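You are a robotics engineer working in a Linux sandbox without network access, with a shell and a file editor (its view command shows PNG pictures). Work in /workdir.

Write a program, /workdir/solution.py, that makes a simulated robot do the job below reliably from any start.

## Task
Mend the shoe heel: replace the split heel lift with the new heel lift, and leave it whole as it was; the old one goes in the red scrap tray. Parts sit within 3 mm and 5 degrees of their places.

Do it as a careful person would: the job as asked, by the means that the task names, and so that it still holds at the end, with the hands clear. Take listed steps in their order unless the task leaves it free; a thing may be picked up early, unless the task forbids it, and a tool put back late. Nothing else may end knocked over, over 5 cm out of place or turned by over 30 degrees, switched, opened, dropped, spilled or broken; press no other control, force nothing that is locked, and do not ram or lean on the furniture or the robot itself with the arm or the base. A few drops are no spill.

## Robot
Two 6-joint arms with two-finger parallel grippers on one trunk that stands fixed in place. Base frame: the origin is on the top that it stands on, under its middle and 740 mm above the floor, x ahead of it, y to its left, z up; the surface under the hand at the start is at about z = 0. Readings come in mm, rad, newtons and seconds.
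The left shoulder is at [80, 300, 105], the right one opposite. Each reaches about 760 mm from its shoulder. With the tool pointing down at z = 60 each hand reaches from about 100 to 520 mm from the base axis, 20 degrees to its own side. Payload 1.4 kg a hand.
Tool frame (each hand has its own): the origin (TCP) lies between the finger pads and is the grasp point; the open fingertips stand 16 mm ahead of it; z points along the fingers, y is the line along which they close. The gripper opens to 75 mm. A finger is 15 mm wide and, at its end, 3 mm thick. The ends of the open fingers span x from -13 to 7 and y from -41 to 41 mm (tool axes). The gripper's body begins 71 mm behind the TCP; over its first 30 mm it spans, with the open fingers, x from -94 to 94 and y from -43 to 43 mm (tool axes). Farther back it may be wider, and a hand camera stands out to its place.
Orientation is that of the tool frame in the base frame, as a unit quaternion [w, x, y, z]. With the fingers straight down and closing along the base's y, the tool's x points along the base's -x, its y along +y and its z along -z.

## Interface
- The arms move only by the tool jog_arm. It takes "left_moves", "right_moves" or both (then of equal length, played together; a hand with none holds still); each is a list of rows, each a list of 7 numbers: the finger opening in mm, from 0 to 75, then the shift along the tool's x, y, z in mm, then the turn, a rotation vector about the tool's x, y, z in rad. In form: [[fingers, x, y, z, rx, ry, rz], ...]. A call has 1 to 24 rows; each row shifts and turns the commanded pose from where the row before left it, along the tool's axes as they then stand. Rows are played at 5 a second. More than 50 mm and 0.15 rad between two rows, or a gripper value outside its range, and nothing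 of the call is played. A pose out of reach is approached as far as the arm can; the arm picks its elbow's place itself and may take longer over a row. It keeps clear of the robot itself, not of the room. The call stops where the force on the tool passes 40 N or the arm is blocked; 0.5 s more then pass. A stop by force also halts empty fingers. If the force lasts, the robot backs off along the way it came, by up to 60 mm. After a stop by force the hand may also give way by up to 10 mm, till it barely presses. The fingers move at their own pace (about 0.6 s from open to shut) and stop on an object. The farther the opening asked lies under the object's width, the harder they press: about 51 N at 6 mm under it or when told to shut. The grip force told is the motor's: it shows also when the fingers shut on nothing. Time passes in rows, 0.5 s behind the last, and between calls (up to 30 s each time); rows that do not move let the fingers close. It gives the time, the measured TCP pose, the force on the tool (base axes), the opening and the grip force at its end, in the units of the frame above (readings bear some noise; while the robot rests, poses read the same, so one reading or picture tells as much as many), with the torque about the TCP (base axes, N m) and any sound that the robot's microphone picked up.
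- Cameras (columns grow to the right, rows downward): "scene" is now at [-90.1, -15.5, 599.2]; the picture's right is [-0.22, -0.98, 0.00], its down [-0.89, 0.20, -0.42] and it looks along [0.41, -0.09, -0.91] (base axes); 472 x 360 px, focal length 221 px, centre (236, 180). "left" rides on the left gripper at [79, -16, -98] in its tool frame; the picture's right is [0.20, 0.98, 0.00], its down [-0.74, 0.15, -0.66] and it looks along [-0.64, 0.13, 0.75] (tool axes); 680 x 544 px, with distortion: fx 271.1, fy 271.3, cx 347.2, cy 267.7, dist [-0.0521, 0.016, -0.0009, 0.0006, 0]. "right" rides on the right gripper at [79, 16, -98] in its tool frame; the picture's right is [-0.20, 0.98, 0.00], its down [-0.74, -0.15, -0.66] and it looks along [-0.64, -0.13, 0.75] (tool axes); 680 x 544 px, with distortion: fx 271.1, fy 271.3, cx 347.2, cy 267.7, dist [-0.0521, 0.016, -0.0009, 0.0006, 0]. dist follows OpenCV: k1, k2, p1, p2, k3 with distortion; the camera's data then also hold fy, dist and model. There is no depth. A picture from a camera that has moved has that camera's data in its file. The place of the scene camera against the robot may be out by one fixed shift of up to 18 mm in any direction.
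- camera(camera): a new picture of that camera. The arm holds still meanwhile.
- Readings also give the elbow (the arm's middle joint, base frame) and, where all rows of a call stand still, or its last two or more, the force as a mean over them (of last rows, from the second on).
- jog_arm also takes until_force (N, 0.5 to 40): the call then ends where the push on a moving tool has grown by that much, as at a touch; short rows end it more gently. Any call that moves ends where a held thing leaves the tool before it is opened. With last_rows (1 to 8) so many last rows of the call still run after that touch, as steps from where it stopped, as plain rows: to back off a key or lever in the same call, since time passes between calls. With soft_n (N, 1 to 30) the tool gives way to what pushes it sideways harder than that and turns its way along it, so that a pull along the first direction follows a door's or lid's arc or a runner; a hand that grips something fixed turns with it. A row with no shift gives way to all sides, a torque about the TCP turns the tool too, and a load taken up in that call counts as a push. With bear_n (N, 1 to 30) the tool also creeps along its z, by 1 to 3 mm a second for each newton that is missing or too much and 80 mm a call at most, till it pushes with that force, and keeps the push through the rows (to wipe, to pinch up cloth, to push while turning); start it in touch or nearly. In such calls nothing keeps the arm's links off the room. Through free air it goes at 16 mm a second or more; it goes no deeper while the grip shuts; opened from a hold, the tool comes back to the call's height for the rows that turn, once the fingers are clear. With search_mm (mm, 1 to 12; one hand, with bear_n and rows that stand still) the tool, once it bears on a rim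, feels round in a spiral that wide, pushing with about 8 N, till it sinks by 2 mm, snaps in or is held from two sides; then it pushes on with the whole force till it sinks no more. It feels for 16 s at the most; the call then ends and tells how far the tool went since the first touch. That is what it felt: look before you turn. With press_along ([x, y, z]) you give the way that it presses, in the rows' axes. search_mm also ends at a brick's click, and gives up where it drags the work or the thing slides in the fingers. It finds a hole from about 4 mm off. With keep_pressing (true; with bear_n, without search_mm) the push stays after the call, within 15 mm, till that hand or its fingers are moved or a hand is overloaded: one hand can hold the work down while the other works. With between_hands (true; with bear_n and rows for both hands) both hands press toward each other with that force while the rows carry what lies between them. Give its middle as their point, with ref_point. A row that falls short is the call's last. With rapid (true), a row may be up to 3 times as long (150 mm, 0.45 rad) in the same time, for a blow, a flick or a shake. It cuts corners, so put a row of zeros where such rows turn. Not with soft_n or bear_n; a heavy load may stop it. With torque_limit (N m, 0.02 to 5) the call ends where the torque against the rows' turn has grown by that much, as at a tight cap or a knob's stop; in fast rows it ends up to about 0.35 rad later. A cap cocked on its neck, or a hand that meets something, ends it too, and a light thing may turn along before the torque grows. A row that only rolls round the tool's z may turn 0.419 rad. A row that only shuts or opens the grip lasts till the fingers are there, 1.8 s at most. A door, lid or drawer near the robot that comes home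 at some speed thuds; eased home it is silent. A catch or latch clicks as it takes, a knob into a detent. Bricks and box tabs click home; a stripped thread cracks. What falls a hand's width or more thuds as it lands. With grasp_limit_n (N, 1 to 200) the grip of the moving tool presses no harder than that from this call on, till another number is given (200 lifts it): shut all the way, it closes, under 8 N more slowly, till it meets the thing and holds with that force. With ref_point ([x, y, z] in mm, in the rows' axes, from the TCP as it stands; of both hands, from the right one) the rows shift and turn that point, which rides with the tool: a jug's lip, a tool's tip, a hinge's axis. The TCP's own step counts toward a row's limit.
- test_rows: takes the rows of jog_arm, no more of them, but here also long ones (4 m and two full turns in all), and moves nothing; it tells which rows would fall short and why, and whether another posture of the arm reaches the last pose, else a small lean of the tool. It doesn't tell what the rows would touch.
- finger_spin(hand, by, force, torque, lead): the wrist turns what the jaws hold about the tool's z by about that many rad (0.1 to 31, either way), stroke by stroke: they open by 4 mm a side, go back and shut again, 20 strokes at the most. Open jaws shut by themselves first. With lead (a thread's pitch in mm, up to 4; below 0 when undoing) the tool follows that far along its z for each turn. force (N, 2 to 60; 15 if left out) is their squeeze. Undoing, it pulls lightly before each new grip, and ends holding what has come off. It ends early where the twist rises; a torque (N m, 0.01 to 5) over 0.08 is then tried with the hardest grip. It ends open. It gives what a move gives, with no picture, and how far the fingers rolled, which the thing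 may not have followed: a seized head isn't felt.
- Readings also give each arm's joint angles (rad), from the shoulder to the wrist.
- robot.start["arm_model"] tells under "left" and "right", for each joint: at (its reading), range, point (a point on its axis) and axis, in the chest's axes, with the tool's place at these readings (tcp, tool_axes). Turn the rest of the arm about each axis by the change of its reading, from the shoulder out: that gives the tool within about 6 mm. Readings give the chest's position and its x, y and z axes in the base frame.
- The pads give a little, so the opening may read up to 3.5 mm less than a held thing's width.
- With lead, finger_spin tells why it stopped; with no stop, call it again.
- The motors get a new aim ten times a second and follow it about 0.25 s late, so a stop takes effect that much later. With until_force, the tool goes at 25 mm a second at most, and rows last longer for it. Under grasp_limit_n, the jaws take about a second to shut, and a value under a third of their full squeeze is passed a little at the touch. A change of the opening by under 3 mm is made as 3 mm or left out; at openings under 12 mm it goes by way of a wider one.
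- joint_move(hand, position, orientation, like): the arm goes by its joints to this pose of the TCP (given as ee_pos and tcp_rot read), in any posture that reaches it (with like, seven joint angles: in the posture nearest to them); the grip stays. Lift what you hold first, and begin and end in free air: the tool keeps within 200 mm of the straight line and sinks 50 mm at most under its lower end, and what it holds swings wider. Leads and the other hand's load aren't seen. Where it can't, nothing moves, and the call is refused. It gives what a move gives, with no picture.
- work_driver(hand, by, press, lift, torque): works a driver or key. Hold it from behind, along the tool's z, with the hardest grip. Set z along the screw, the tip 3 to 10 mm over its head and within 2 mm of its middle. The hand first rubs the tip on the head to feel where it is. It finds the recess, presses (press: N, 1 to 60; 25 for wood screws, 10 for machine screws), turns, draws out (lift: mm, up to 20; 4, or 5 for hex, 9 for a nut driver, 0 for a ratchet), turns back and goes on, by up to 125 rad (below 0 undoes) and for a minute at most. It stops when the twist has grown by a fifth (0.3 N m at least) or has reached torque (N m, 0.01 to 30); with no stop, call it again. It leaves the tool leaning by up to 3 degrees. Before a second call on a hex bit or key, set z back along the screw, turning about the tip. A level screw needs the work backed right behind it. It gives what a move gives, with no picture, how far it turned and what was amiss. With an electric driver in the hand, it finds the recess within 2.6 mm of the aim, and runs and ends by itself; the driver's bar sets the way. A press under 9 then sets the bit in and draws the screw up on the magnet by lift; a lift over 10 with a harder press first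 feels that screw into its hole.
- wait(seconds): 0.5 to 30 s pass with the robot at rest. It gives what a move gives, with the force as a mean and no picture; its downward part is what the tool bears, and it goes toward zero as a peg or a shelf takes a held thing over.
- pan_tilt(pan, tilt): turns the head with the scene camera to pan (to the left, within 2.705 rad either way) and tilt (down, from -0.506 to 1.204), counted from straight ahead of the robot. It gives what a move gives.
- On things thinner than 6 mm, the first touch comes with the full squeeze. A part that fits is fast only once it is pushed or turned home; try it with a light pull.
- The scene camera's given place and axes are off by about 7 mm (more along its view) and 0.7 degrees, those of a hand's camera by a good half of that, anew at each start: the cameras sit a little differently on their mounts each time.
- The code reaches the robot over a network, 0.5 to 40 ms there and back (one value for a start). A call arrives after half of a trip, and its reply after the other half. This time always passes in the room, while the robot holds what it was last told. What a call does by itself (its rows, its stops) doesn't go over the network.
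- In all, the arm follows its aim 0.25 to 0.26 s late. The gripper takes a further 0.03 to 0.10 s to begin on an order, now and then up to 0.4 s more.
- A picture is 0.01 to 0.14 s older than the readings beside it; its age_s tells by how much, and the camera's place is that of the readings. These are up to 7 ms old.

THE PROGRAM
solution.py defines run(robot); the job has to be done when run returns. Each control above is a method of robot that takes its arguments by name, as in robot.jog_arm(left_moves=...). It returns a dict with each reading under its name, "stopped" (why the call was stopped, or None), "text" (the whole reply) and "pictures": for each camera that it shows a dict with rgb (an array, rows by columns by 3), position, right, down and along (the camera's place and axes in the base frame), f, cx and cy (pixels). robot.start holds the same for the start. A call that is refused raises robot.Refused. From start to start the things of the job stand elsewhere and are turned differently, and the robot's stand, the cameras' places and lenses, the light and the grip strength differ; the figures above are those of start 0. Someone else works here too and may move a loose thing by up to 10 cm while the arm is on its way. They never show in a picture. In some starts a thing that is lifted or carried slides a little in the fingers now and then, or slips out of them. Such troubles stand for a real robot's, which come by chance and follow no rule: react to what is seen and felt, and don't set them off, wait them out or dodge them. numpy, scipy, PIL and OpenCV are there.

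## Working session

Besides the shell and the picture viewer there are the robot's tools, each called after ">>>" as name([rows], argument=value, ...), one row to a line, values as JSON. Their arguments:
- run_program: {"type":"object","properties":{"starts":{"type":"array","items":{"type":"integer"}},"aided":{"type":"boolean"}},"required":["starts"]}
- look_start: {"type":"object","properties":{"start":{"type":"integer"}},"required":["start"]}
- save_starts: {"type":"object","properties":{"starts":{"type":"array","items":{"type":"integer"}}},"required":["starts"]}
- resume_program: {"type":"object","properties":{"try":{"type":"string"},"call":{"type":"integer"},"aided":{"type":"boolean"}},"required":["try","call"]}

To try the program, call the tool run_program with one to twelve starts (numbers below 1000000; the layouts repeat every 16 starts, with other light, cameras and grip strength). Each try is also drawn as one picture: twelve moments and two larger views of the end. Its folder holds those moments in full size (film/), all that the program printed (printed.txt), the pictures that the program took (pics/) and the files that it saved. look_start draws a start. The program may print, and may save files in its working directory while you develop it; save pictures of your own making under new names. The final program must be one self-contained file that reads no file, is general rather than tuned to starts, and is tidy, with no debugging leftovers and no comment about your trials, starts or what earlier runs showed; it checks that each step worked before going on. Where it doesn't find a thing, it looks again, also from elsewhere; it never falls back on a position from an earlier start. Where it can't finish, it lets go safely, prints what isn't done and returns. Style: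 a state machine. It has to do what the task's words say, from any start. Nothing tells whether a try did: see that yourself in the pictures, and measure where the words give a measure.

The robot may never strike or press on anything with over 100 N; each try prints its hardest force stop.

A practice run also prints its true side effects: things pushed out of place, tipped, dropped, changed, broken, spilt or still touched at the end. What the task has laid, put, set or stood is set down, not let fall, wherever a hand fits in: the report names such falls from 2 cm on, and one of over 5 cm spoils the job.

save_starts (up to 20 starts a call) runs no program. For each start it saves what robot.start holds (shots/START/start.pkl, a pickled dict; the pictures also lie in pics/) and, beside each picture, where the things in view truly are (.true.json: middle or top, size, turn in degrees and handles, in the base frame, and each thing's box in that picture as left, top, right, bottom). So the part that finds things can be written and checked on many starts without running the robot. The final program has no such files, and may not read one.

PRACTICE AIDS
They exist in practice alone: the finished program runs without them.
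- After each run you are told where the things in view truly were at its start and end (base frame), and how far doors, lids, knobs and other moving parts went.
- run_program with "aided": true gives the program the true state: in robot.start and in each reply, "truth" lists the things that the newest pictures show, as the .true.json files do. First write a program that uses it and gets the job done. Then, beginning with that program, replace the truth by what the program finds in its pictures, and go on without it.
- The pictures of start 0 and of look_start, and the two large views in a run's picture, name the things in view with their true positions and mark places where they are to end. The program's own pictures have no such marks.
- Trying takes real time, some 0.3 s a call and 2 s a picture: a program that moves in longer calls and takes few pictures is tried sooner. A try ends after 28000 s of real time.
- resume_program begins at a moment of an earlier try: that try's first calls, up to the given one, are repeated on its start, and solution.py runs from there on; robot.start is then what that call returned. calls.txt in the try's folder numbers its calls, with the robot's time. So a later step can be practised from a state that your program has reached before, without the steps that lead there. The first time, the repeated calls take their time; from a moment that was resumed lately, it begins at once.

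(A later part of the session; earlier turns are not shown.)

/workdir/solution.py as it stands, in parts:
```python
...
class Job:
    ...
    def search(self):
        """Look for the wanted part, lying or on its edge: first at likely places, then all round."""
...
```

```bash
cd /workdir && sed -n 1000,1400p solution.py
```

```text
        """Measure how the part sits in the fingers; rubber is as much narrower as they squash it."""
        part, across = self.held, self.in_hand[1, :3]
        full = part.width if abs(across[1]) > 0.7 else part.length
        squash = np.eye(3) - np.outer(across, across) * max(1 - (self.reading('opening') + PAD_GIVE) / full, 0)
        model = part_model(part, squash=squash)
        fit = fit_model(shot, model, inverse(self.mount) @ self.in_hand, spread(3, 4), 12)
        if not scores(fit, 0.8):
            swung = [inverse(self.mount) @ frame(Z * 12, Y * angle * DEG) @ frame(-Z * 12) @ self.in_hand
                     for angle in (-30, -15, 0, 15, 30)]
            other = best_of(fit_model(shot, model, pose, spread(6, 8), 24) for pose in swung)
            fit = other if fit is None or scores(other, fit.score + 0.06) else fit
        if not scores(fit, 0.6):
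            raise Trouble(f'the {part.name} does not show in the fingers')
        self.in_hand = self.mount @ fit.pose

    def see_stand(self, shot, stack, least=0.68, whole=False, search=False):
        """Measure where the stand is. It is level, so a view of the whole also tells how the hand is really turned."""
        sigma, reach = (spread(4.5, [2.5, 2.5, 2]), 20) if whole else (spread(2.5, [0.4, 0.4, 2]), 12)
        fit = fit_model(shot, stand_model(stack), inverse(shot.pose) @ self.stand, sigma, reach)
        if search and not scores(fit, 0.9):
            fit = best_of([fit, sight_stand(shot, stack, self.stand[:3, 3], 90)])
        if not scores(fit, least) or fit.count < 60:
            return False
        if whole:
            self.trim(shot.pose @ fit.pose, SEAT_Z)
            shot.pose = self.tool @ self.mount
        seen = shot.pose @ fit.pose
        self.stand = level(seen, seen[2, 3])
        return True

    def see_part(self, shot, part, near):
        """The pose of a part that should lie close to a known pose, or None."""
        fit = fit_model(shot, part_model(part), inverse(shot.pose) @ near, spread(4, 4), 16)
        if not scores(fit, 0.65) or tint_error(shot.top_tint(part, fit.pose), part, shot.shade) > 1:
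            return None
        pose = shot.pose @ fit.pose
        return pose if fit.score > 0.75 or size(gap(near, pose), 5, 5 * DEG) < 1 else None

    def is_top_of_heel(self, shot, part, pose):
        """Whether what looks like a part at a pose is only the top of the heel, which has the same outline."""
        eye, top = shot.pose[:3, 3], carry(self.stand, Z * height_of(self.world.stack))
        return np.linalg.norm(np.cross(top - eye, unit(carry(pose, Z * part.height) - eye))) < 3

    # ---- finding the way

    def obstacles(self, goal=None):
        """What the hand keeps clear of, but for a part that it goes for and what that part lies on."""
        world = self.world
        blocks = world.fixed + [Block(pose, (0, 0, 0), (0, 0, part.height), 36.0) for part, pose in world.lying.items()
                                if part != goal and not world.covers(goal, part)]
        if self.stand is not None:
            blocks += tray_blocks(world.tray) + heel_blocks(self.stand, world.stack)
            blocks += [] if world.on_shoe(goal) else shoe_blocks(self.stand)
        return blocks

    def points(self):
        points = gripper_points(self.side, self.reading('opening'))
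        return np.vstack([points, carry(self.in_hand, outline_of(self.held))]) if self.held else points

    def room_at(self, pose, points, goal=None):
        """How clear of everything the hand keeps on its way straight down to a pose; below 0 out of reach."""
        if self.chain.solve(pose) is None or self.chain.solve(raised(pose, 40)) is None:
            return -np.inf
        return clearance(carry(pose, points) + np.arange(0, 130, 15)[:, None, None] * Z, self.obstacles(goal))

    def over(self, pose, height):
        """A pose straight above another, leaning as far as the arm needs to get there."""
        return self.chain.pose(self.chain.nearest(raised(pose, max(height - pose[2, 3], 0))))

    def above(self, pose, rise):
        return self.over(pose, pose[2, 3] + rise)

    def around(self, radius, bearing, height, pitch):
        """A pose by its distance and bearing from the arm's foot, facing away from it."""
        place = self.chain.foot + [radius * np.cos(bearing), radius * np.sin(bearing), height]
        return pointing_down(place, bearing, pitch)

    def crossing(self, postures):
        """Postures in small steps through the given ones, and the hand's points at each."""
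        steps = [joints for a, b in zip(postures, postures[1:])
                 for joints in np.linspace(a, b, int(np.abs(b - a).max() / 0.06) + 2)]
        return steps, np.array([carry(self.chain.pose(joints), self.points()) for joints in steps])

    def headroom(self, points):
        return min(clearance(points, self.obstacles()), points[..., 2].min() - LOW_THINGS)

    def safe_crossing(self, start, end):
        """Postures from above one posture to above another, no higher than it takes to keep clear of everything."""
        ends, ways = [(self.chain.pose(joints), joints) for joints in (start, end)], []
        for height, draw_in in [(height, False) for height in (0, 85, 120, 155, 190, 215)] + [(190, True), (215, True)]:
            with suppress(NoWay):
                first, last = (self.posture(self.over(pose, height), joints) for pose, joints in ends)
                inner = [self.around(260, self.chain.bearing(pose[:3, 3]), height, 20 * DEG) for pose, _ in ends]
                way = [first, *(self.posture(pose, self.chain.home) for pose in inner if draw_in), last]
                ways.append((self.headroom(self.crossing(way)[1]), way))
                if ways[-1][0] > SAFE_GAP:
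                    break
        room, way = max(ways, key=lambda pair: pair[0], default=(-np.inf, None))
        if room < 3:
            raise NoWay(f'the {self.side} hand has no clear way')
        return way

    def lowered(self, way, start, end):
        """The same crossing let down wherever it has room to spare, so that a load has not far to fall."""
        steps, points = self.crossing(way)
        poses, spare = [self.chain.pose(joints) for joints in steps], np.zeros(len(steps))
        for _ in range(8):
            spare += [max(self.headroom(some - drop * Z) - SAFE_GAP, 0) for some, drop in zip(points, spare)]
        for k, joints in ((0, start), (-1, end)):
            spare[k] = min(spare[k], max(poses[k][2, 3] - self.chain.pose(joints)[2, 3], 0))
        drops = uniform_filter1d(minimum_filter1d(spare, 3), 3)
        return [self.chain.nearest(raised(pose, -drop), joints, 0.0) for pose, drop, joints in zip(poses, drops, steps)]

    def travel(self, goal):
        """Go up, across and down to a pose."""
        start, end = self.joints, self.posture(goal, self.chain.seed(goal))
        way = self.safe_crossing(start, end)
        if self.held:
            way = self.lowered(way, start, end)
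        up, down = self.line(start, self.chain.pose(way[0]), 30), self.line(end, self.chain.pose(way[-1]), 30)
        way = up + way[1:-1] + down[::-1] + [end]
        self.resting = False
        self.follow([b for a, b in zip([start] + way, way) if np.abs(b - a).max() > 0.002] or [end])
        if size(gap(self.tool, goal), 25, 15 * DEG) > 1:
            raise Trouble(f'the {self.side} hand was held back on its way')

    def rest(self):
        if not self.resting:
            self.travel(self.around(280, self.outward * 105 * DEG, 185, 15 * DEG))
            self.resting = True

    def viewpoint(self, place, distances):
        """A free pose from which the camera sees a place past the shoe."""
        bearing, points = self.chain.bearing(place), self.points()
        for distance, turn, pitch in product(distances, (0, 35, -35, 70, -70, 100, -100), (5, 20, -10, 35)):
            pose = pointing_down(place, bearing + turn * DEG, pitch * DEG)
            pose = pose @ frame(-self.mount[:3, 3] - distance * np.array([-0.36, 0, 0.93]))
            ray = np.linspace(carry(pose, self.mount[:3, 3]), place, 16)[:-4]
            if (self.chain.solve(pose) is not None and clearance(carry(pose, points), self.obstacles()) > 25
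                    and clearance(ray, shoe_blocks(self.stand)) > 15):
                return pose
        raise NoWay(f'the {self.side} camera cannot see the place')

    # ---- handling

    def send(self, steps, **options):
        super().send(steps, **options)
        if self.held and self.reading('opening') < self.held.width - 10:
            part, self.held, self.aim = self.held, None, None
            self.world.stack = [other for other in self.world.stack if other != part]
            self.world.lost[part] = carry(self.tool @ self.in_hand, centre_of(part) * X)
            raise Trouble(f'the {part.name} slipped out of the fingers')

    def close_on(self, part, pose):
        self.grip(0.0)
        if not -5 < self.reading('opening') - part.width < 0.6:
            raise Trouble(f'the fingers did not close on the {part.name}')
        self.held, self.in_hand = part, inverse(self.tool) @ pose

    def let_go(self, opening=WIDE):
        """Open the fingers and draw them up clear of the part."""
        self.ease()
        self.world.lying[self.held], self.held = self.tool @ self.in_hand, None
        self.grip(opening)
        self.glide(self.above(self.tool, 35))

    def withdraw(self, height):
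        """Lift the shut fingers off what they touch, and open them."""
        self.glide(self.over(self.tool, height), free=False)
        self.grip(WIDE)

    def push_down(self, depth, stride=5.0):
        """Aim so far straight down; gives how far the hand stayed above that."""
        goal = raised(self.tool, -depth)
        self.glide(goal, stride, free=False)
        return self.tool[2, 3] - goal[2, 3]

    def bear_down(self, shifts, force, **options):
        """Make shifts, given in the base frame, while pushing straight down with a force."""
        axes = self.tool[:3, :3]
        self.aim = None
        steps = [np.r_[shift @ axes, 0, 0, 0] for shift in shifts]
        self.send(steps, bear_n=force, press_along=(-Z @ axes).tolist(), **options)
        self.relax()

    def press(self, force):
        """Push straight down, harder step by step, until there is a click or the force is reached."""
        start = self.tool
        for depth in range(8, 80, 7):
            if 'snap' in self.sounds or self.push() > force:
                break
            self.glide(raised(start, -depth), 5, free=False)
        self.ease()

    def touch_down(self, most):
        """Lower the hand until something bears it."""
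        lowest = self.tool[2, 3] - most
        while self.push_down(12) < 6:
            if self.tool[2, 3] < lowest:
                raise Trouble(f'nothing bears the {self.side} hand')

    def lower(self, pose):
        """Lower the held part on to a pose until something bears it."""
        goal = pose @ inverse(self.in_hand)
        self.travel(raised(goal, 45))
        self.look()
        goal = pose @ inverse(self.in_hand)
        self.glide(raised(goal, 5), 10, free=False)
        self.touch_down(30)

    def swing_over(self, way):
        """Draw a part that stands on its edge along, in a grip so light that it swings over, and let go."""
        try:
            self.bear_down([0 * way] * 3 + [4 * way] * 20, 6, grasp_limit_n=10)
            self.let_go()
        finally:
            self.send(np.zeros((1, 6)), grasp_limit_n=200)


# ---------------------------------------------------------------- the job

WORKPLACE = np.array([280.0, 0.0, 0.0])
HEAD_VIEWS = [((0.3, 1.15), (-0.3, 1.15)), ((0.45, 1.05), (-0.1, 1.05)), ((0.15, 1.2), (-0.55, 1.1))]
CLOSE_VIEW, WIDE_VIEW = (200, 260), (270, 230)  # distances of a hand camera from what it looks at
ENOUGH_ROOM, STROKE, MOST_GRIPS, MOST_STROKES = 10.0, 70.0, 3, 3
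OVER_PINS = frame([0.8, 0.3, PIN_TOP + 2.5])
MOST_REPEATS, MOST_STEPS = 5, 120  # of one and the same failure, and of steps in all

Grip = namedtuple('Grip', 'merit room hand turn pose')
Stroke = namedtuple('Stroke', 'merit hand pose way')


def best_way(ways):
    return max(ways, key=lambda way: way.merit, default=None)


class Job:
    """The state machine: each state does one step, checks it and returns the next state."""

    def __init__(self, robot):
        self.robot, self.world = robot, World()
        self.left, self.right = self.hands = [Hand(robot, side, self.world) for side in ('left', 'right')]
        self.pressed = self.clicked = False
        self.shove = None  # the stroke that topples a part which stands on its edge
        self.tried, self.strokes = Counter(), Counter()  # the grips and the strokes since a part was last picked up
        self.head_views = cycle(HEAD_VIEWS)

    def run(self):
        state, steps, failures = self.survey, 0, Counter()
        while state and steps < MOST_STEPS and max(failures.values(), default=0) < MOST_REPEATS:
            steps += 1
            try:
                state = state()
            except (Trouble, self.robot.Refused) as trouble:
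                print(f'{state.__name__}: {trouble}')
                failures[str(trouble)] += 1
                state = self.recover
        if state:
            self.give_up()

    # ---- what is to be done

    def holder(self):
        return next((hand for hand in self.hands if hand.held), None)

    def owner(self, part):
        """The hand that brings a part to where it belongs."""
        return self.right if part == SPLIT else self.left

    def due(self):
        """The part whose turn it is."""
        stack = self.world.stack
        if stack != MENDED[:len(stack)]:
            return stack[-1]
        if not self.world.scrapped:
            return SPLIT
        return MENDED[len(stack)] if len(stack) < len(MENDED) else None

    def wanted(self):
        """The part to deal with now: one that is lost, one that has fallen in the way, or the one that is due."""
        world, due = self.world, self.due()
        in_the_way = [part for part in world.lying if world.on_shoe(part) or world.covers(part, due)]
        return [*world.lost, *in_the_way, due][0]

    def use(self, hand):
        for other in self.hands:
            if other is not hand:
                other.rest()
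        return hand

    def seat_for(self, hand, layer):
        return hand.stand @ frame(Z * height_of(self.world.stack[:layer]))

    def tray_pose(self, hand, in_hand):
        """A pose for the old lift in the tray at which the hand can hold it, or None."""
        points = gripper_points(hand.side, SPLIT.width)
        way = hand.chain.bearing(self.world.tray[:3, 3]) + np.pi - heading(inverse(in_hand))
        for turn in np.array([0, 45, -45, 90, -90]) * DEG:
            pose = frame(self.world.tray[:3, 3] + Z * TRAY_FLOOR, Z * (way + turn)) @ frame(-centre_of(SPLIT) * X)
            if hand.room_at(pose @ inverse(in_hand), points) > 10:
                return pose
        return None

    def can_deliver(self, hand, part, in_hand, spare=0.0):
        """Whether a hand that holds a part like this can put it where it belongs."""
        if part == SPLIT:
            return self.tray_pose(hand, in_hand) is not None
        grip = inverse(in_hand)
        if part == self.world.upturned:
            return size(gap(grip, turning_grip()), 8, 8 * DEG) < 1
        return (hand is self.left and finger_room(in_hand) > -1 and -5 * DEG < np.arcsin(grip[0, 2]) < 32 * DEG
                and abs(wrapped(heading(grip) - np.pi)) < 20 * DEG
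                and all(hand.chain.solve(raised(hand.stand @ grip, height)) is not None
                        for height in (0, PIN_TOP + 18 + spare)))

    def grips_for(self, hand, part, pose, direct=False):
        """Ways to grip a lying part, the best first: room round the hand counts, and not having to regrip."""
        points, grips = gripper_points(hand.side, WIDE), []
        turns, pitches = ((0,), (15, 20, 25)) if direct else ((0, 180, 90, -90), (15, 20, 10, 25, 5, 30, 0, -10, -20))
        ways = [(turn, pitch, grip_on(part, turn * DEG, pitch * DEG)) for turn, pitch in product(turns, pitches)]
        for turn, pitch, grip in ways + [(0, -25, turning_grip())] * (part == self.world.upturned):
            room = hand.room_at(pose @ grip, points, part)
            if room > 2:
                delivers = room > ENOUGH_ROOM and self.can_deliver(hand, part, inverse(grip), 15)
                merit = min(room, 14) + 7 * delivers + 5 * (hand is self.owner(part)) - 0.1 * abs(pitch - 15)
                merit -= 2 * (turn % 180 != 0) + 5 * self.tried[hand.side, turn]
                if delivers or not direct:
                    grips.append(Grip(merit, room, hand, turn, grip))
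        return sorted(grips, key=lambda grip: -grip.merit)

    def strokes_for(self, part, tracks):
        """Ways to move the shut fingers along tracks, each a start and a direction, that lead into the open."""
        blocks = self.left.obstacles(part)
        for start, way in tracks:
            rooms = [clearance((start + share * STROKE * way) * (X + Y) + 3 * Z, blocks) for share in (0, 0.3, 0.6, 1)]
            if min(rooms[1:]) < min(rooms[0] + 5, 35):
                continue
            openness = min(clearance(start + STROKE * way + 60 * Z, blocks), 100)
            for hand, turn, pitch in product(self.hands, np.arange(-120, 121, 30) * DEG, (-20, -5, 10, 25)):
                points = gripper_points(hand.side, 0.0)
                tool = touch_on(start, hand.chain.bearing(start) + turn, pitch * DEG)
                room = hand.room_at(tool, points, part)
                if room > 5 and hand.room_at(frame(STROKE * way) @ tool, points, part) > 5:
                    strain = 0.05 * abs(pitch - 10) + abs(turn) + 0.03 * np.linalg.norm(start - hand.chain.foot)
                    yield Stroke(min(room, 20) + 0.3 * openness - strain, hand, tool, way)

    def scene_shots(self):
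        """Head pictures of the left and the right side with the arms out of the way, each time from another angle."""
        for hand in self.hands:
            hand.rest()
        shots = []
        for pan, dip in next(self.head_views):
            self.robot.pan_tilt(pan=pan, tilt=dip)
            shots.append(Shot(self.robot.camera(camera='scene')['pictures']['scene']))
        return shots

    # ---- states

    def survey(self):
        """Find the stand, the tray, the new lift and what stands round them."""
        for hand in self.hands:
            if not hand.calibrate(self.robot.start['pictures'][hand.side]):
                hand.rest()
                hand.calibrate(self.robot.camera(camera=hand.side)['pictures'][hand.side])
            if not hand.resting:
                hand.glide(hand.around(280, hand.chain.bearing(hand.tool[:3, 3]), 185, 15 * DEG), 30)
        shots = self.scene_shots()
        stands = [(sight_stand(shot, WORN, WORKPLACE, 400, True), shot) for shot in shots]
        stands = [level(shot.pose @ fit.pose, SEAT_Z) for fit, shot in stands if scores(fit, 0.82)]
        tray = sight_tray(shots[::-1], WORKPLACE, 600)
        if not stands or tray is None:
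            raise Trouble('the shoe or the tray is not in sight')
        self.left.stand = self.right.stand = stands[0]
        self.world.tray = tray
        far_left, far_right = (TopView(shot, WORKPLACE + [250, 0, z], 600, 5) for shot, z in zip(shots, (0, 45)))
        self.world.fixed += filter(None, [far_left.leaflet(), far_right.loafers()])
        found = sight_parts(shots[0], NEW, WORKPLACE, 450, True)
        if found and found[0][0] > 0.9:
            self.world.lying[NEW] = found[0][1]
        return self.choose

    def choose(self):
        hand, part = self.holder(), self.wanted()
        if self.world.tray is None:
            return self.survey
        if hand:
            if hand.held != part or not self.can_deliver(hand, part, hand.in_hand):
                return self.park
            return self.scrap if part == SPLIT else self.turn_over if part == self.world.upturned else self.put_on
        if part is None:
            return self.finish if self.clicked else self.take_off if self.pressed else self.press_home
        if part in self.world.stack:
            return self.take_off
        return self.pick_up if part in self.world.lying else self.search

    def take_off(self):
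        """Grip the top part of the heel by its sides and draw it off the pins."""
        stack = self.world.stack
        part, layer = stack[-1], len(stack) - 1
        hand = self.use(self.owner(part))
        turn = 0.0 if hand is self.left else np.pi
```

```bash
cd /workdir && sed -n 1400,1800p solution.py
```

```text
        turn = 0.0 if hand is self.left else np.pi
        grips = [grip_on(part, turn, pitch * DEG, STACK_GRIP_ROOM[part]) for pitch in (15, 18, 21, 24, 27, 30)]
        grip = next((grip for grip in grips
                     if hand.chain.solve(raised(self.seat_for(hand, layer) @ grip, 50)) is not None), grips[-1])

        def goal(**how):
            self.check_heel(hand, **how)
            return self.seat_for(hand, layer) @ grip

        hand.grip(WIDE)
        hand.travel(hand.over(self.seat_for(hand, layer) @ grip, 195))
        hand.glide(raised(goal(least=0.75, whole=True, search=True), 22))
        self.home_in(hand, goal, [3.0, 2.0, 1.3])
        hand.at_heel = hand.chain.offset, hand.stand
        hand.close_on(part, self.seat_for(hand, layer))
        start = hand.tool
        clear = PIN_TOP - height_of(stack[:layer]) + 8
        for pull in (clear + 8, clear + 30, clear + 55):
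            hand.glide(hand.above(start, pull), 6, free=False)
            if hand.tool[2, 3] - start[2, 3] > clear:
                break
        else:
            raise Trouble(f'the {part.name} does not come off')
        stack.pop()
        self.pressed = self.clicked = False
        hand.glide(hand.over(start, 190))
        self.check_heel(hand)
        return self.choose

    def check_heel(self, hand, **how):
        if not hand.see_stand(hand.look(), self.world.stack, **how):
            raise Trouble('the heel does not look as it should')

    def home_in(self, hand, goal, within):
        """Come down on a goal that is measured anew each time, until the hand is close enough to it."""
        target = goal()
        for attempt in range(8):
            hand.approach(target)
            target = goal()
            miss = np.abs((hand.tool - target)[:3, 3] @ hand.stand[:3, :3]) / within
            if max(*miss, size(gap(hand.tool, target), 9, 2 * DEG)) < 1 + max(attempt - 2, 0) * 0.25:
                return
        raise Trouble('the hand does not get close enough')

    def bare_places(self, hand, radius, bearings):
        """Places on the table with nothing near them, as a hand's camera finds them, the roomiest first."""
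        for bearing in np.array(bearings) * DEG * hand.outward:
            hand.travel(hand.around(radius, bearing, 185, 15 * DEG))
            view = TopView(hand.look(), hand.tool[:3, 3] * [1, 1, 0], 200, 2.0)
            room, places = view.room()[::6, ::6].ravel(), view.places[::6, ::6].reshape(-1, 3)
            merit = np.minimum(room, 62) - 0.05 * np.linalg.norm(places - hand.tool[:3, 3] * [1, 1, 0], axis=1)
            yield from [places[k] for k in np.argsort(-merit) if room[k] > 50][:40]

    def park(self):
        """Set the held part down on bare table, turned so that it can be taken from there to where it belongs."""
        hand = self.use(self.holder())
        part, owner = hand.held, self.owner(hand.held)
        radius, bearings = (280, (65, 95, 35, 0, -30)) if hand is owner else (340, (-45, -70, -25))
        for place in self.bare_places(hand, radius, bearings):
            for turn in np.array([0, 30, -30, 60, -60, 90, -90]) * DEG:
                pose = frame(place, Z * (owner.chain.bearing(place) + turn))
                if (hand.room_at(pose @ inverse(hand.in_hand), gripper_points(hand.side, WIDE)) > 20
                        and self.grips_for(owner, part, pose, direct=True)):
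                    hand.lower(pose)
                    hand.let_go()
                    return self.choose
        raise Trouble(f'there is no room to set the {part.name} down')

    def turn_over(self):
        """Stand the upturned tip on its round edge and lay it over on to its holes."""
        hand = self.use(self.holder())
        for place in self.bare_places(hand, 380, (65, 95, 35, 0, -30)):
            way = frame(place, Z * hand.chain.bearing(place))
            pose = way @ frame([30, 0, TIP.length - FRONT], -Y * 82 * DEG)
            if hand.room_at(pose @ inverse(hand.in_hand), gripper_points(hand.side, WIDE)) > 20:
                hand.lower(pose)
                hand.swing_over(-way[:3, 0])
                self.world.lying[TIP] = way @ frame(-25 * X)
                return self.choose
        raise Trouble('there is no room to turn the tip over')

    def scrap(self):
        """Lay the split lift in the tray."""
        hand = self.use(self.holder())
        for attempt in range(3):
            above = hand.over(self.tray_pose(hand, hand.in_hand) @ inverse(hand.in_hand), 170)
            hand.travel(above)
            tray = sight_tray([hand.look()], self.world.tray[:3, 3], 260)
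            if tray is None:
                tray = sight_tray(self.scene_shots()[::-1], WORKPLACE, 600)
                self.world.tray = self.world.tray if tray is None else tray
                raise Trouble('the tray is not where it was')
            moved, self.world.tray = np.linalg.norm(tray[:3, 3] - self.world.tray[:3, 3]), tray
            if not self.can_deliver(hand, SPLIT, hand.in_hand):
                return self.choose
            if moved < 25:
                break
        hand.lower(self.tray_pose(hand, hand.in_hand))
        hand.let_go(SPLIT.width + 10)
        hand.glide(hand.over(hand.tool, 130))
        hand.grip(WIDE)
        self.confirm(hand, hand.look(), SPLIT)
        if not self.world.accept_scrap():
            raise Trouble('the split lift does not lie flat in the tray')
        return self.choose

    def note(self, hand, shot, part, pose):
        """Take note of where a picture shows a part, on the pins or lying loose, and of the tray if it is near."""
        world, tray = self.world, sight_tray([shot], pose[:3, 3], 200)
        world.lost.pop(part, None)
        if tray is not None and np.linalg.norm((tray - pose)[:2, 3]) < 90:
            world.tray = tray
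        if size(gap(self.seat_for(hand, len(world.stack)), pose), 4, 7 * DEG) < 1:
            world.stack.append(part)
        else:
            world.lying[part] = pose

    def confirm(self, hand, shot, part):
        """Check that a part lies where the hand has left it; if not, it is lost."""
        seen = hand.see_part(shot, part, self.world.doubt(part))
        if seen is None:
            raise Trouble(f'the {part.name} is not where it was put')
        self.note(hand, shot, part, seen)

    def leads(self, part):
        """Likely places for a part: on the shoe, where it was last, where the head sees it, and beside the shoe."""
        stand, last = self.left.stand, self.world.lost.get(part)
        upon = carry(stand, [[0, 0, PIN_TOP - 6], [0, 0, height_of(self.world.stack)], [75, 0, 0], [150, 0, 25]])
        beside = carry(raised(stand, -SEAT_Z), [[20, 90, 0], [-70, 70, 0], [140, 90, 0], [20, -90, 0], [-90, 0, 0]])
        near = [] if last is None else [last * (X + Y) + 90 * way for way in (0 * X, X, -X, Y, -Y)]
        if last is not None:
            yield from (place for place in upon if np.linalg.norm((place - last)[:2]) < 60)
            yield near[0]
        found = [(score, pose[:3, 3]) for shot in self.scene_shots()
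                 for score, pose in sight_parts(shot, part, WORKPLACE, 500, True)
                 if clearance(pose[:3, 3], self.world.fixed) > 35]
        found.sort(key=lambda pair: -pair[0])
        clear = [place for score, place in found if score > 0.9][:2]
        vague = [place for score, place in found if 0.75 < score <= 0.9][:3]
        yield from (*clear, *near, *beside, *vague, *upon)

    def search(self):
        """Look for the wanted part, lying or on its edge: first at likely places, then all round."""
        part = self.wanted()
        hands = sorted(self.hands, key=lambda hand: hand is not self.owner(part))
        all_round = [hand.around(radius, hand.outward * bearing * DEG, 0, 0)[:3, 3]
                     for hand, radius, bearing in product(hands, (220, 380), (-60, -20, 20, 60, 100))]
        for places, distances in ((self.leads(part), CLOSE_VIEW), (all_round, WIDE_VIEW)):
            views = self.track_down(part, places, distances)
            if part in self.world.lying or part in self.world.stack:
                return self.choose
            tracks = [(pose[:3, 3] + 12 * Z - 28 * way, way) for pose in find_standing(views, part)
                      for way in (pose[:3, 0], -pose[:3, 0])]
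            self.shove = best_way(self.strokes_for(part, tracks))
            if self.shove and self.strokes['topple'] < MOST_STROKES:
                return self.topple
        raise Trouble(f'the {part.name} is nowhere to be seen')

    def track_down(self, part, places, distances=CLOSE_VIEW):
        """Look at places, and closer at what resembles a part there, until it is found; gives the views taken."""
        views = []
        for lead in places:
            pending = [lead]
            while pending:
                place = pending.pop(0)
                if any(np.linalg.norm((place - other) / [40, 40, 10]) < 1 for other, _ in views):
                    continue
                hand, shot = self.inspect(part, place, distances if place is lead else CLOSE_VIEW)
                views.append((place, shot))
                for score, pose in sight_parts(shot, part, place, 170) if shot else ():
                    if score < part.clarity or not self.world.is_vacant(pose) or hand.is_top_of_heel(shot, part, pose):
                        continue
                    if np.linalg.norm((pose[:3, 3] - place)[:2]) < 45:
                        self.note(hand, shot, part, pose)
                        if part == TIP:
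                            self.world.upturned = TIP if shows_holes(shot, TIP, pose) else None
                        return views
                    pending.append(pose[:3, 3])
        return views

    def inspect(self, part, place, distances):
        """The handier hand that can see a place, and its picture."""
        def detour(hand):
            return np.linalg.norm(place - hand.chain.foot) - 150 * (hand is self.owner(part))

        for hand in sorted(self.hands, key=detour):
            try:
                viewpoint = hand.viewpoint(place, distances)
                self.use(hand).travel(viewpoint)
            except NoWay:
                continue
            except Trouble as trouble:
                print(f'inspect: {trouble}')
                self.recover()
                continue
            shot = hand.look()
            hand.see_stand(shot, self.world.stack, least=0.84, whole=True)
            return hand, shot
        return None, None

    def locate(self, hand, part):
        """Measure anew where a part lies that the hand is coming down on."""
        shot, last = hand.look(), self.world.lying[part]
        pose = hand.see_part(shot, part, last)
        if pose is None:
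            found = [pose for score, pose in sight_parts(shot, part, last[:3, 3], 50) if score > part.clarity]
            if not found or size(gap(found[0], last), 30, 15 * DEG) > 1:
                raise Trouble(f'the {part.name} is not where it was')
            pose = found[0]
        self.world.lying[part] = pose
        return pose

    def pick_up(self):
        """Look at the wanted part where it lies, and grip it."""
        part, lying = self.wanted(), self.world.lying
        self.track_down(part, [self.world.doubt(part)[:3, 3]])
        if part not in lying:
            return self.choose
        grip = best_way(grip for hand in self.hands for grip in self.grips_for(hand, part, lying[part]))
        cramped = grip is None or grip.room < ENOUGH_ROOM or sum(self.tried.values()) >= MOST_GRIPS
        if cramped and part == SPLIT and self.world.accept_scrap():
            return self.choose
        if cramped and not self.world.on_shoe(part) and self.strokes['drag'] < MOST_STROKES:
            return self.draw_out
        if grip is None:
            raise Trouble(f'no hand can get at the {part.name}')
        hand = self.use(grip.hand)
        self.tried[hand.side, grip.turn] += 1
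        hand.travel(hand.above(lying[part] @ grip.pose, 48))
        hand.glide(raised(self.locate(hand, part) @ grip.pose, 18))
        self.home_in(hand, lambda: self.locate(hand, part) @ grip.pose, [2.5, 2.5, 2.0])
        hand.close_on(part, lying[part])
        self.tried, self.strokes = Counter(), Counter()
        del lying[part]
        hand.glide(hand.above(hand.tool, 40))
        hand.look()
        return self.choose

    def draw_out(self):
        """Lay the shut fingers on a part that lies too cramped for a grip, and drag it into the open."""
        part, lying = self.wanted(), self.world.lying
        top = carry(lying[part], centre_of(part) + Z * part.height / 2)
        _, shot = self.inspect(part, top, WIDE_VIEW)
        tracks = [(top + 12 * turn[:3, 0], turn[:3, 0]) for turn in LYING[::2]]
        stroke = best_way(stroke._replace(merit=stroke.merit + bare_room(shot, top + 80 * stroke.way))
                          for stroke in self.strokes_for(part, tracks))
        self.strokes['drag'] += 1 if stroke else MOST_STROKES
        if stroke:
            hand, touch = self.use(stroke.hand), inverse(lying[part]) @ stroke.pose
            hand.grip(0.0)
            hand.travel(raised(stroke.pose, 45))
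            hand.approach(raised(self.locate(hand, part) @ touch, 6))
            hand.touch_down(20)
            hand.bear_down([stroke.way * STROKE / 12] * 12, 5)
            hand.withdraw(130)
            lying[part] = frame(STROKE * stroke.way) @ lying[part]
            self.tried.clear()
        return self.choose

    def topple(self):
        """Push over a part that stands on its edge, with the shut fingers high on its face."""
        part, hand, start, way = self.wanted(), self.use(self.shove.hand), self.shove.pose, self.shove.way
        self.strokes['topple'] += 1
        self.world.lost[part] = start[:3, 3] + 60 * way
        hand.grip(0.0)
        hand.travel(raised(start, 45))
        hand.glide(start)
        hand.glide(frame(STROKE * way) @ start, 6)
        hand.withdraw(130)
        return self.choose

    def over_heel(self, hand, place):
        """Bring the left hand high over the heel, where it knows its way from taking the parts off."""
        hand.chain.offset, hand.stand = hand.at_heel
        self.use(hand).travel(hand.over(hand.stand @ place, 195))
        self.check_heel(hand)

    def put_on(self):
        """Bring the held part's holes over the pins and push it down on to the stack."""
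        hand, stack = self.left, self.world.stack
        part = hand.held

        def goal():
            self.check_heel(hand)
            return hand.stand @ OVER_PINS @ inverse(hand.in_hand)

        def height():
            hand.see_stand(hand.look(measure=False), stack)
            return gap(hand.stand, hand.tool @ hand.in_hand)[2]

        self.over_heel(hand, inverse(hand.in_hand))
        if not self.can_deliver(hand, part, hand.in_hand):
            return self.choose
        self.home_in(hand, goal, [1.0, 1.0, 1.8])
        hand.sounds = ''
        hand.push_down(12, 1.5)
        above = height()
        if above > ON_PINS:
            hand.bear_down(np.zeros((2, 3)), 10, search_mm=4)
            above = height()
        if above > ON_PINS:
            raise Trouble(f'the {part.name} missed the pins')
        hand.push_down(max(above - height_of(stack), 0) + 8)
        if height() > height_of(stack) + 2.5:
            hand.press(15)
        self.clicked = part == TIP and 'snap' in hand.sounds
        hand.let_go()
        shot = hand.look()
        hand.see_stand(shot, stack + [part])
        self.confirm(hand, shot, part)
        return self.choose

    def press_home(self):
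        """Press on the middle of the tip with shut fingers until it clicks."""
        hand, touch = self.left, touch_on(Z * (height_of(MENDED) + 8), 0.0, 15 * DEG)

        def goal():
            self.check_heel(hand)
            return hand.stand @ touch

        self.over_heel(hand, touch)
        self.home_in(hand, goal, [2.0, 1.5, 3.0])
        hand.grip(0.0)
        hand.sounds = ''
        hand.touch_down(20)
        hand.press(32)
        self.pressed, self.clicked = True, 'snap' in hand.sounds
        hand.withdraw(195)
        if not self.clicked:
            raise Trouble('the tip did not click')
        return self.choose

    def recover(self):
        """Get the hands up and free after a step that failed."""
        for hand in self.hands:
            if not hand.resting:
                hand.relax()
                if hand.held in self.world.stack:
                    hand.held = None
                if not hand.held:
                    hand.grip(WIDE)
                hand.glide(hand.over(hand.tool, min(hand.tool[2, 3] + 45, 195)), free=False)
        return self.choose

    def finish(self):
        """Look the heel over once more and take the hands away."""
        self.over_heel(self.left, grip_on(TIP, 0.0, 15 * DEG))
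        for hand in self.hands:
            hand.rest()
        print('The heel is mended and the split lift lies in the tray.')

    def give_up(self):
        """Set down what is held, take the hands away and tell what is left to do."""
        for step in (self.recover, self.park, self.lay_down, self.recover, self.left.rest, self.right.rest):
            if self.holder() or step not in (self.park, self.lay_down):
                with suppress(Trouble, self.robot.Refused):
                    step()
        stack = self.world.stack
        done = {'take the split lift off the heel': SPLIT not in stack,
                'lay the split lift in the tray': self.world.scrapped,
                **{f'put the {part.name} on': stack[:k + 1] == MENDED[:k + 1] for k, part in enumerate(MENDED)},
                'press the tip home': self.clicked, 'check the mended heel': False}
        print('Not done: ' + '; '.join(step for step, is_done in done.items() if not is_done) + '.')

    def lay_down(self):
        """Lower what is held just where the hand is, and let go."""
        hand = self.holder()
        hand.touch_down(250)
        hand.let_go()


def run(robot):
    Job(robot).run()
```

```bash
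cd /workdir && python3 - <<'EOF'
import ast,re
s=open('solution.py').read()
print('long',[i+1 for i,l in enumerate(s.split('\n')) if len(l)>120])
t=ast.parse(s)
names=set()
for n in ast.walk(t):
    if isinstance(n,(ast.FunctionDef,ast.ClassDef)): names.add(n.name)
    if isinstance(n,ast.Name) and isinstance(n.ctx,ast.Store): names.add(n.id)
    if isinstance(n,ast.Attribute) and isinstance(n.ctx,ast.Store): names.add(n.attr)
    if isinstance(n,(ast.Import,ast.ImportFrom)):
        for a in n.names: names.add(a.asname or a.name)
    if isinstance(n,ast.arg): names.add(n.arg)
for n in sorted(names):
    if len(re.findall(r'\b'+re.escape(n)+r'\b',s))<2: print('once',n)
print([l for l in s.split('\n') if re.search(r'truth|open\(|pickle|imwrite|\.save|debug|TODO',l) and 'is_open' not in l])
print([l.strip() for l in s.split('\n') if 'print(' in l])
EOF
```

```text
long []
[]
["print(f'{state.__name__}: {trouble}')", "print(f'inspect: {trouble}')", "print('The heel is mended and the split lift lies in the tray.')", "print('Not done: ' + '; '.join(step for step, is_done in done.items() if not is_done) + '.')"]
```

>>> run_program(starts=[208,209,210,211,212,213,214,215,216,217,218,219])

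```text
start 208: the program ran to its end; ended at 285 s after 188 calls; force stops 0; side effects: none; picture: runs/052_start208/film.png
truly, at the start (base frame, mm): new heel lift middle [407.0, 247.0, 6.0], turned 49.0 degrees; sound heel lift middle [250.0, 71.0, 120.0], turned -90.0 degrees; rubber heel tip middle [250.0, 70.0, 132.0], turned -90.0 degrees; split heel lift middle [250.0, 71.0, 108.0], turned -90.0 degrees; red scrap tray top [320.0, -300.0, 4.0], turned -90.0 degrees; red scrap tray middle [320.0, -300.0, 15.0], turned -90.0 degrees; narrow heel lift middle [312.0, 350.0, 22.0], turned 0.0 degrees; lift board middle [310.0, 300.0, 8.0], turned -90.0 degrees; leaflet middle [608.0, 265.0, 133.0], turned -88.0 degrees; mended loafer middle [578.0, -387.0, 44.0], turned -82.0 degrees; mended loafer middle [682.0, -373.0, 44.0], turned -82.0 degrees
truly, at the end (base frame, mm): new heel lift middle [249.0, 71.0, 108.0], turned -90.0 degrees; sound heel lift middle [250.0, 71.0, 120.0], turned -90.0 degrees; rubber heel tip middle [250.0, 70.0, 132.0], turned -89.0 degrees; split heel lift middle [319.0, -304.0, 10.0], turned 178.0 degrees; red scrap tray top [320.0, -300.0, 4.0], turned -90.0 degrees; narrow heel lift middle [312.0, 350.0, 22.0], turned 0.0 degrees
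The heel is mended and the split lift lies in the tray.

start 209: the program ran to its end; ended at 1915 s after 868 calls; force stops 0; side effects: none; picture: runs/052_start209/film.png
truly, at the start (base frame, mm): new heel lift middle [216.0, 308.0, 6.0], turned 168.0 degrees; sound heel lift middle [250.0, 171.0, 120.0], turned -90.0 degrees; rubber heel tip middle [250.0, 170.0, 132.0], turned -90.0 degrees; split heel lift middle [250.0, 171.0, 108.0], turned -90.0 degrees; red scrap tray top [320.0, -200.0, 4.0], turned -90.0 degrees; red scrap tray middle [320.0, -200.0, 15.0], turned -90.0 degrees; mended loafer middle [578.0, -287.0, 44.0], turned -82.0 degrees; lift board middle [310.0, 400.0, 8.0], turned -90.0 degrees; narrow heel lift middle [312.0, 450.0, 22.0], turned 0.0 degrees; leaflet middle [520.0, 474.0, 133.0], turned -100.0 degrees; mended loafer middle [682.0, -273.0, 44.0], turned -82.0 degrees
truly, at the end (base frame, mm): new heel lift middle [250.0, 171.0, 108.0], turned -89.0 degrees; sound heel lift middle [250.0, 171.0, 120.0], turned -90.0 degrees; rubber heel tip middle [252.0, 172.0, 137.0], turned -90.0 degrees; split heel lift middle [327.0, -203.0, 10.0], turned -160.0 degrees; red scrap tray top [320.0, -200.0, 4.0], turned -90.0 degrees; narrow heel lift middle [312.0, 450.0, 22.0], turned 0.0 degrees; lift board middle [310.0, 400.0, 8.0], turned -90.0 degrees
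search: the rubber heel tip is nowhere to be seen
search: the rubber heel tip is nowhere to be seen
search: the rubber heel tip is nowhere to be seen
search: the rubber heel tip is nowhere to be seen
search: the rubber heel tip is nowhere to be seen
Not done: put the rubber heel tip on; press the tip home; check the mended heel.

start 210: the program ran to its end; ended at 341 s after 221 calls; force stops 0; side effects: none; picture: runs/052_start210/film.png
truly, at the start (base frame, mm): new heel lift middle [195.0, 198.0, 6.0], turned 155.0 degrees; sound heel lift middle [250.0, 71.0, 120.0], turned -90.0 degrees; rubber heel tip middle [250.0, 70.0, 132.0], turned -90.0 degrees; split heel lift middle [250.0, 71.0, 108.0], turned -90.0 degrees; red scrap tray top [320.0, -300.0, 4.0], turned -90.0 degrees; red scrap tray middle [320.0, -300.0, 15.0], turned -90.0 degrees; narrow heel lift middle [312.0, 350.0, 22.0], turned 0.0 degrees; lift board middle [310.0, 300.0, 8.0], turned -90.0 degrees; leaflet middle [607.0, 388.0, 133.0], turned -104.0 degrees; mended loafer middle [578.0, -387.0, 44.0], turned -82.0 degrees; mended loafer middle [682.0, -373.0, 44.0], turned -82.0 degrees
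truly, at the end (base frame, mm): new heel lift middle [250.0, 71.0, 108.0], turned -89.0 degrees; sound heel lift middle [250.0, 70.0, 120.0], turned -90.0 degrees; rubber heel tip middle [250.0, 70.0, 132.0], turned -89.0 degrees; split heel lift middle [320.0, -303.0, 10.0], turned 179.0 degrees; red scrap tray top [320.0, -300.0, 4.0], turned -90.0 degrees; narrow heel lift middle [312.0, 350.0, 22.0], turned 0.0 degrees
The heel is mended and the split lift lies in the tray.

start 211: the program ran to its end; ended at 380 s after 241 calls; force stops 0; side effects: none; picture: runs/052_start211/film.png
truly, at the start (base frame, mm): new heel lift middle [187.0, 155.0, 6.0], turned -6.0 degrees; sound heel lift middle [250.0, 71.0, 120.0], turned -90.0 degrees; rubber heel tip middle [250.0, 70.0, 132.0], turned -90.0 degrees; split heel lift middle [250.0, 71.0, 108.0], turned -90.0 degrees; red scrap tray top [320.0, -300.0, 4.0], turned -90.0 degrees; red scrap tray middle [320.0, -300.0, 15.0], turned -90.0 degrees; narrow heel lift middle [312.0, 350.0, 22.0], turned 0.0 degrees; lift board middle [310.0, 300.0, 8.0], turned -90.0 degrees; leaflet middle [588.0, 236.0, 133.0], turned -81.0 degrees; mended loafer middle [578.0, -387.0, 44.0], turned -82.0 degrees; mended loafer middle [682.0, -373.0, 44.0], turned -82.0 degrees
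truly, at the end (base frame, mm): new heel lift middle [250.0, 71.0, 108.0], turned -90.0 degrees; sound heel lift middle [250.0, 71.0, 120.0], turned -90.0 degrees; rubber heel tip middle [250.0, 70.0, 132.0], turned -90.0 degrees; split heel lift middle [317.0, -304.0, 10.0], turned 178.0 degrees; red scrap tray top [320.0, -300.0, 4.0], turned -90.0 degrees; narrow heel lift middle [312.0, 350.0, 22.0], turned 0.0 degrees; lift board middle [310.0, 300.0, 8.0], turned -90.0 degrees
put_on: the rubber heel tip missed the pins
The heel is mended and the split lift lies in the tray.

start 212: the program ran to its end; ended at 302 s after 199 calls; force stops 0; side effects: none; picture: runs/052_start212/film.png
truly, at the start (base frame, mm): new heel lift middle [184.0, 164.0, 6.0], turned -144.0 degrees; sound heel lift middle [250.0, 71.0, 120.0], turned -90.0 degrees; rubber heel tip middle [250.0, 70.0, 132.0], turned -90.0 degrees; split heel lift middle [250.0, 71.0, 108.0], turned -90.0 degrees; red scrap tray top [320.0, -300.0, 4.0], turned -90.0 degrees; red scrap tray middle [320.0, -300.0, 15.0], turned -90.0 degrees; narrow heel lift middle [312.0, 350.0, 22.0], turned 0.0 degrees; lift board middle [310.0, 300.0, 8.0], turned -90.0 degrees; leaflet middle [585.0, 238.0, 133.0], turned -94.0 degrees; mended loafer middle [578.0, -387.0, 44.0], turned -82.0 degrees; mended loafer middle [682.0, -373.0, 44.0], turned -82.0 degrees
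truly, at the end (base frame, mm): new heel lift middle [249.0, 71.0, 108.0], turned -90.0 degrees; sound heel lift middle [250.0, 70.0, 120.0], turned -90.0 degrees; rubber heel tip middle [250.0, 70.0, 132.0], turned -89.0 degrees; split heel lift middle [324.0, -306.0, 10.0], turned 178.0 degrees; red scrap tray top [320.0, -300.0, 4.0], turned -90.0 degrees; narrow heel lift middle [312.0, 350.0, 22.0], turned 0.0 degrees; lift board middle [310.0, 300.0, 8.0], turned -90.0 degrees
The heel is mended and the split lift lies in the tray.

start 213: the program ran to its end; ended at 311 s after 199 calls; force stops 0; side effects: none; picture: runs/052_start213/film.png
truly, at the start (base frame, mm): new heel lift middle [246.0, 182.0, 16.0], turned 16.0 degrees; sound heel lift middle [150.0, 21.0, 120.0], turned -90.0 degrees; rubber heel tip middle [150.0, 20.0, 132.0], turned -90.0 degrees; split heel lift middle [150.0, 21.0, 108.0], turned -90.0 degrees; red scrap tray top [220.0, -350.0, 4.0], turned -90.0 degrees; narrow heel lift middle [196.0, 294.0, 22.0], turned 6.0 degrees; lift board middle [199.0, 245.0, 8.0], turned -84.0 degrees; leaflet middle [475.0, 347.0, 133.0], turned -96.0 degrees; mended loafer middle [478.0, -437.0, 44.0], turned -82.0 degrees; red scrap tray middle [220.0, -350.0, 15.0], turned -90.0 degrees; mended loafer middle [582.0, -423.0, 44.0], turned -82.0 degrees
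truly, at the end (base frame, mm): new heel lift middle [150.0, 21.0, 108.0], turned -90.0 degrees; sound heel lift middle [151.0, 21.0, 120.0], turned -90.0 degrees; rubber heel tip middle [150.0, 20.0, 132.0], turned -90.0 degrees; split heel lift middle [216.0, -354.0, 10.0], turned -157.0 degrees; red scrap tray top [220.0, -350.0, 4.0], turned -90.0 degrees; red scrap tray middle [220.0, -350.0, 15.0], turned -90.0 degrees; narrow heel lift middle [196.0, 294.0, 22.0], turned 6.0 degrees; lift board middle [199.0, 245.0, 8.0], turned -84.0 degrees
The heel is mended and the split lift lies in the tray.

start 214: the program ran to its end; ended at 359 s after 242 calls; force stops 0; side effects: none; picture: runs/052_start214/film.png
truly, at the start (base frame, mm): new heel lift middle [371.0, 175.0, 10.0], turned 174.0 degrees; sound heel lift middle [200.0, 21.0, 120.0], turned -90.0 degrees; rubber heel tip middle [200.0, 20.0, 132.0], turned -90.0 degrees; split heel lift middle [200.0, 21.0, 108.0], turned -90.0 degrees; red scrap tray top [270.0, -350.0, 4.0], turned -90.0 degrees; red scrap tray middle [270.0, -350.0, 15.0], turned -90.0 degrees; narrow heel lift middle [252.0, 200.0, 22.0], turned 36.0 degrees; leaflet middle [569.0, 178.0, 133.0], turned -82.0 degrees; lift board middle [281.0, 159.0, 8.0], turned -54.0 degrees; mended loafer middle [528.0, -437.0, 44.0], turned -82.0 degrees; mended loafer middle [632.0, -423.0, 44.0], turned -82.0 degrees
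truly, at the end (base frame, mm): new heel lift middle [200.0, 20.0, 108.0], turned -91.0 degrees; sound heel lift middle [200.0, 20.0, 120.0], turned -90.0 degrees; rubber heel tip middle [200.0, 20.0, 132.0], turned -89.0 degrees; split heel lift middle [266.0, -354.0, 10.0], turned 165.0 degrees; red scrap tray top [270.0, -350.0, 4.0], turned -90.0 degrees; red scrap tray middle [270.0, -350.0, 15.0], turned -90.0 degrees
pick_up: the new heel lift slipped out of the fingers
pick_up: the sound heel lift is not where it was
The heel is mended and the split lift lies in the tray.

start 215: the program ran to its end; ended at 293 s after 194 calls; force stops 0; side effects: none; picture: runs/052_start215/film.png
truly, at the start (base frame, mm): new heel lift middle [261.0, 258.0, 6.0], turned -68.0 degrees; sound heel lift middle [200.0, 71.0, 120.0], turned -90.0 degrees; rubber heel tip middle [200.0, 70.0, 132.0], turned -90.0 degrees; split heel lift middle [200.0, 71.0, 108.0], turned -90.0 degrees; red scrap tray top [270.0, -300.0, 4.0], turned -90.0 degrees; leaflet middle [541.0, 242.0, 133.0], turned -87.0 degrees; red scrap tray middle [270.0, -300.0, 15.0], turned -90.0 degrees; mended loafer middle [528.0, -387.0, 44.0], turned -82.0 degrees; narrow heel lift middle [239.0, 384.0, 22.0], turned -33.0 degrees; lift board middle [211.0, 343.0, 8.0], turned -123.0 degrees; mended loafer middle [632.0, -373.0, 44.0], turned -82.0 degrees
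truly, at the end (base frame, mm): new heel lift middle [199.0, 71.0, 108.0], turned -90.0 degrees; sound heel lift middle [199.0, 71.0, 120.0], turned -90.0 degrees; rubber heel tip middle [200.0, 70.0, 132.0], turned -90.0 degrees; split heel lift middle [266.0, -302.0, 10.0], turned 177.0 degrees; red scrap tray top [270.0, -300.0, 4.0], turned -90.0 degrees; narrow heel lift middle [239.0, 384.0, 22.0], turned -33.0 degrees; lift board middle [211.0, 343.0, 8.0], turned -123.0 degrees; red scrap tray middle [270.0, -300.0, 15.0], turned -90.0 degrees
The heel is mended and the split lift lies in the tray.

start 216: the program ran to its end; ended at 355 s after 226 calls; force stops 0; side effects: none; picture: runs/052_start216/film.png
truly, at the start (base frame, mm): new heel lift middle [171.0, 220.0, 12.0], turned 117.0 degrees; sound heel lift middle [250.0, 171.0, 120.0], turned -90.0 degrees; rubber heel tip middle [250.0, 170.0, 132.0], turned -90.0 degrees; split heel lift middle [250.0, 171.0, 108.0], turned -90.0 degrees; red scrap tray top [320.0, -200.0, 4.0], turned -90.0 degrees; leaflet middle [551.0, 323.0, 133.0], turned -109.0 degrees; red scrap tray middle [320.0, -200.0, 15.0], turned -90.0 degrees; lift board middle [310.0, 400.0, 8.0], turned -90.0 degrees; mended loafer middle [578.0, -287.0, 44.0], turned -82.0 degrees; narrow heel lift middle [312.0, 450.0, 22.0], turned 0.0 degrees; mended loafer middle [682.0, -273.0, 44.0], turned -82.0 degrees
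truly, at the end (base frame, mm): new heel lift middle [251.0, 171.0, 108.0], turned -90.0 degrees; sound heel lift middle [250.0, 170.0, 120.0], turned -90.0 degrees; rubber heel tip middle [250.0, 170.0, 132.0], turned -90.0 degrees; split heel lift middle [322.0, -206.0, 10.0], turned -162.0 degrees; red scrap tray top [320.0, -200.0, 4.0], turned -90.0 degrees; narrow heel lift middle [312.0, 450.0, 22.0], turned 0.0 degrees; lift board middle [310.0, 400.0, 8.0], turned -90.0 degrees
The heel is mended and the split lift lies in the tray.

start 217: the program ran to its end; ended at 303 s after 201 calls; force stops 0; side effects: none; picture: runs/052_start217/film.png
truly, at the start (base frame, mm): new heel lift middle [215.0, 220.0, 6.0], turned -91.0 degrees; sound heel lift middle [250.0, 21.0, 120.0], turned -90.0 degrees; rubber heel tip middle [250.0, 20.0, 132.0], turned -90.0 degrees; split heel lift middle [250.0, 21.0, 108.0], turned -90.0 degrees; red scrap tray top [320.0, -350.0, 4.0], turned -90.0 degrees; narrow heel lift middle [312.0, 300.0, 22.0], turned 0.0 degrees; lift board middle [310.0, 250.0, 8.0], turned -90.0 degrees; red scrap tray middle [320.0, -350.0, 15.0], turned -90.0 degrees; leaflet middle [635.0, 338.0, 133.0], turned -87.0 degrees; mended loafer middle [578.0, -437.0, 44.0], turned -82.0 degrees; mended loafer middle [682.0, -423.0, 44.0], turned -82.0 degrees
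truly, at the end (base frame, mm): new heel lift middle [250.0, 21.0, 108.0], turned -90.0 degrees; sound heel lift middle [250.0, 21.0, 120.0], turned -90.0 degrees; rubber heel tip middle [250.0, 20.0, 132.0], turned -90.0 degrees; split heel lift middle [323.0, -353.0, 10.0], turned 167.0 degrees; red scrap tray top [320.0, -350.0, 4.0], turned -90.0 degrees; red scrap tray middle [320.0, -350.0, 15.0], turned -90.0 degrees
pick_up: the sound heel lift is not where it was
The heel is mended and the split lift lies in the tray.

start 218: the program ran to its end; ended at 348 s after 229 calls; force stops 0; side effects: none; picture: runs/052_start218/film.png
truly, at the start (base frame, mm): new heel lift middle [403.0, 280.0, 6.0], turned -179.0 degrees; sound heel lift middle [250.0, 71.0, 120.0], turned -90.0 degrees; rubber heel tip middle [250.0, 70.0, 132.0], turned -90.0 degrees; split heel lift middle [250.0, 71.0, 108.0], turned -90.0 degrees; red scrap tray top [320.0, -300.0, 4.0], turned -90.0 degrees; red scrap tray middle [320.0, -300.0, 15.0], turned -90.0 degrees; narrow heel lift middle [312.0, 350.0, 22.0], turned 0.0 degrees; lift board middle [310.0, 300.0, 8.0], turned -90.0 degrees; leaflet middle [568.0, 348.0, 133.0], turned -96.0 degrees; mended loafer middle [578.0, -387.0, 44.0], turned -82.0 degrees; mended loafer middle [682.0, -373.0, 44.0], turned -82.0 degrees
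truly, at the end (base frame, mm): new heel lift middle [249.0, 71.0, 108.0], turned -90.0 degrees; sound heel lift middle [250.0, 70.0, 120.0], turned -91.0 degrees; rubber heel tip middle [250.0, 70.0, 132.0], turned -89.0 degrees; split heel lift middle [316.0, -306.0, 10.0], turned 179.0 degrees; red scrap tray top [320.0, -300.0, 4.0], turned -90.0 degrees; narrow heel lift middle [312.0, 350.0, 22.0], turned 0.0 degrees
The heel is mended and the split lift lies in the tray.

start 219: the program ran to its end; ended at 310 s after 201 calls; force stops 0; side effects: none; picture: runs/052_start219/film.png
truly, at the start (base frame, mm): new heel lift middle [343.0, 168.0, 11.0], turned -6.0 degrees; sound heel lift middle [250.0, 71.0, 120.0], turned -90.0 degrees; rubber heel tip middle [250.0, 70.0, 132.0], turned -90.0 degrees; split heel lift middle [250.0, 71.0, 108.0], turned -90.0 degrees; red scrap tray top [320.0, -300.0, 4.0], turned -90.0 degrees; red scrap tray middle [320.0, -300.0, 15.0], turned -90.0 degrees; narrow heel lift middle [307.0, 344.0, 22.0], turned -6.0 degrees; lift board middle [300.0, 294.0, 8.0], turned -96.0 degrees; leaflet middle [550.0, 328.0, 133.0], turned -86.0 degrees; mended loafer middle [578.0, -387.0, 44.0], turned -82.0 degrees; mended loafer middle [682.0, -373.0, 44.0], turned -82.0 degrees
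truly, at the end (base frame, mm): new heel lift middle [251.0, 71.0, 108.0], turned -90.0 degrees; sound heel lift middle [250.0, 70.0, 120.0], turned -91.0 degrees; rubber heel tip middle [250.0, 70.0, 132.0], turned -90.0 degrees; split heel lift middle [319.0, -303.0, 10.0], turned 177.0 degrees; red scrap tray top [320.0, -300.0, 4.0], turned -90.0 degrees; narrow heel lift middle [307.0, 344.0, 22.0], turned -6.0 degrees; lift board middle [300.0, 294.0, 8.0], turned -96.0 degrees
put_on: the rubber heel tip missed the pins
The heel is mended and the split lift lies in the tray.
```

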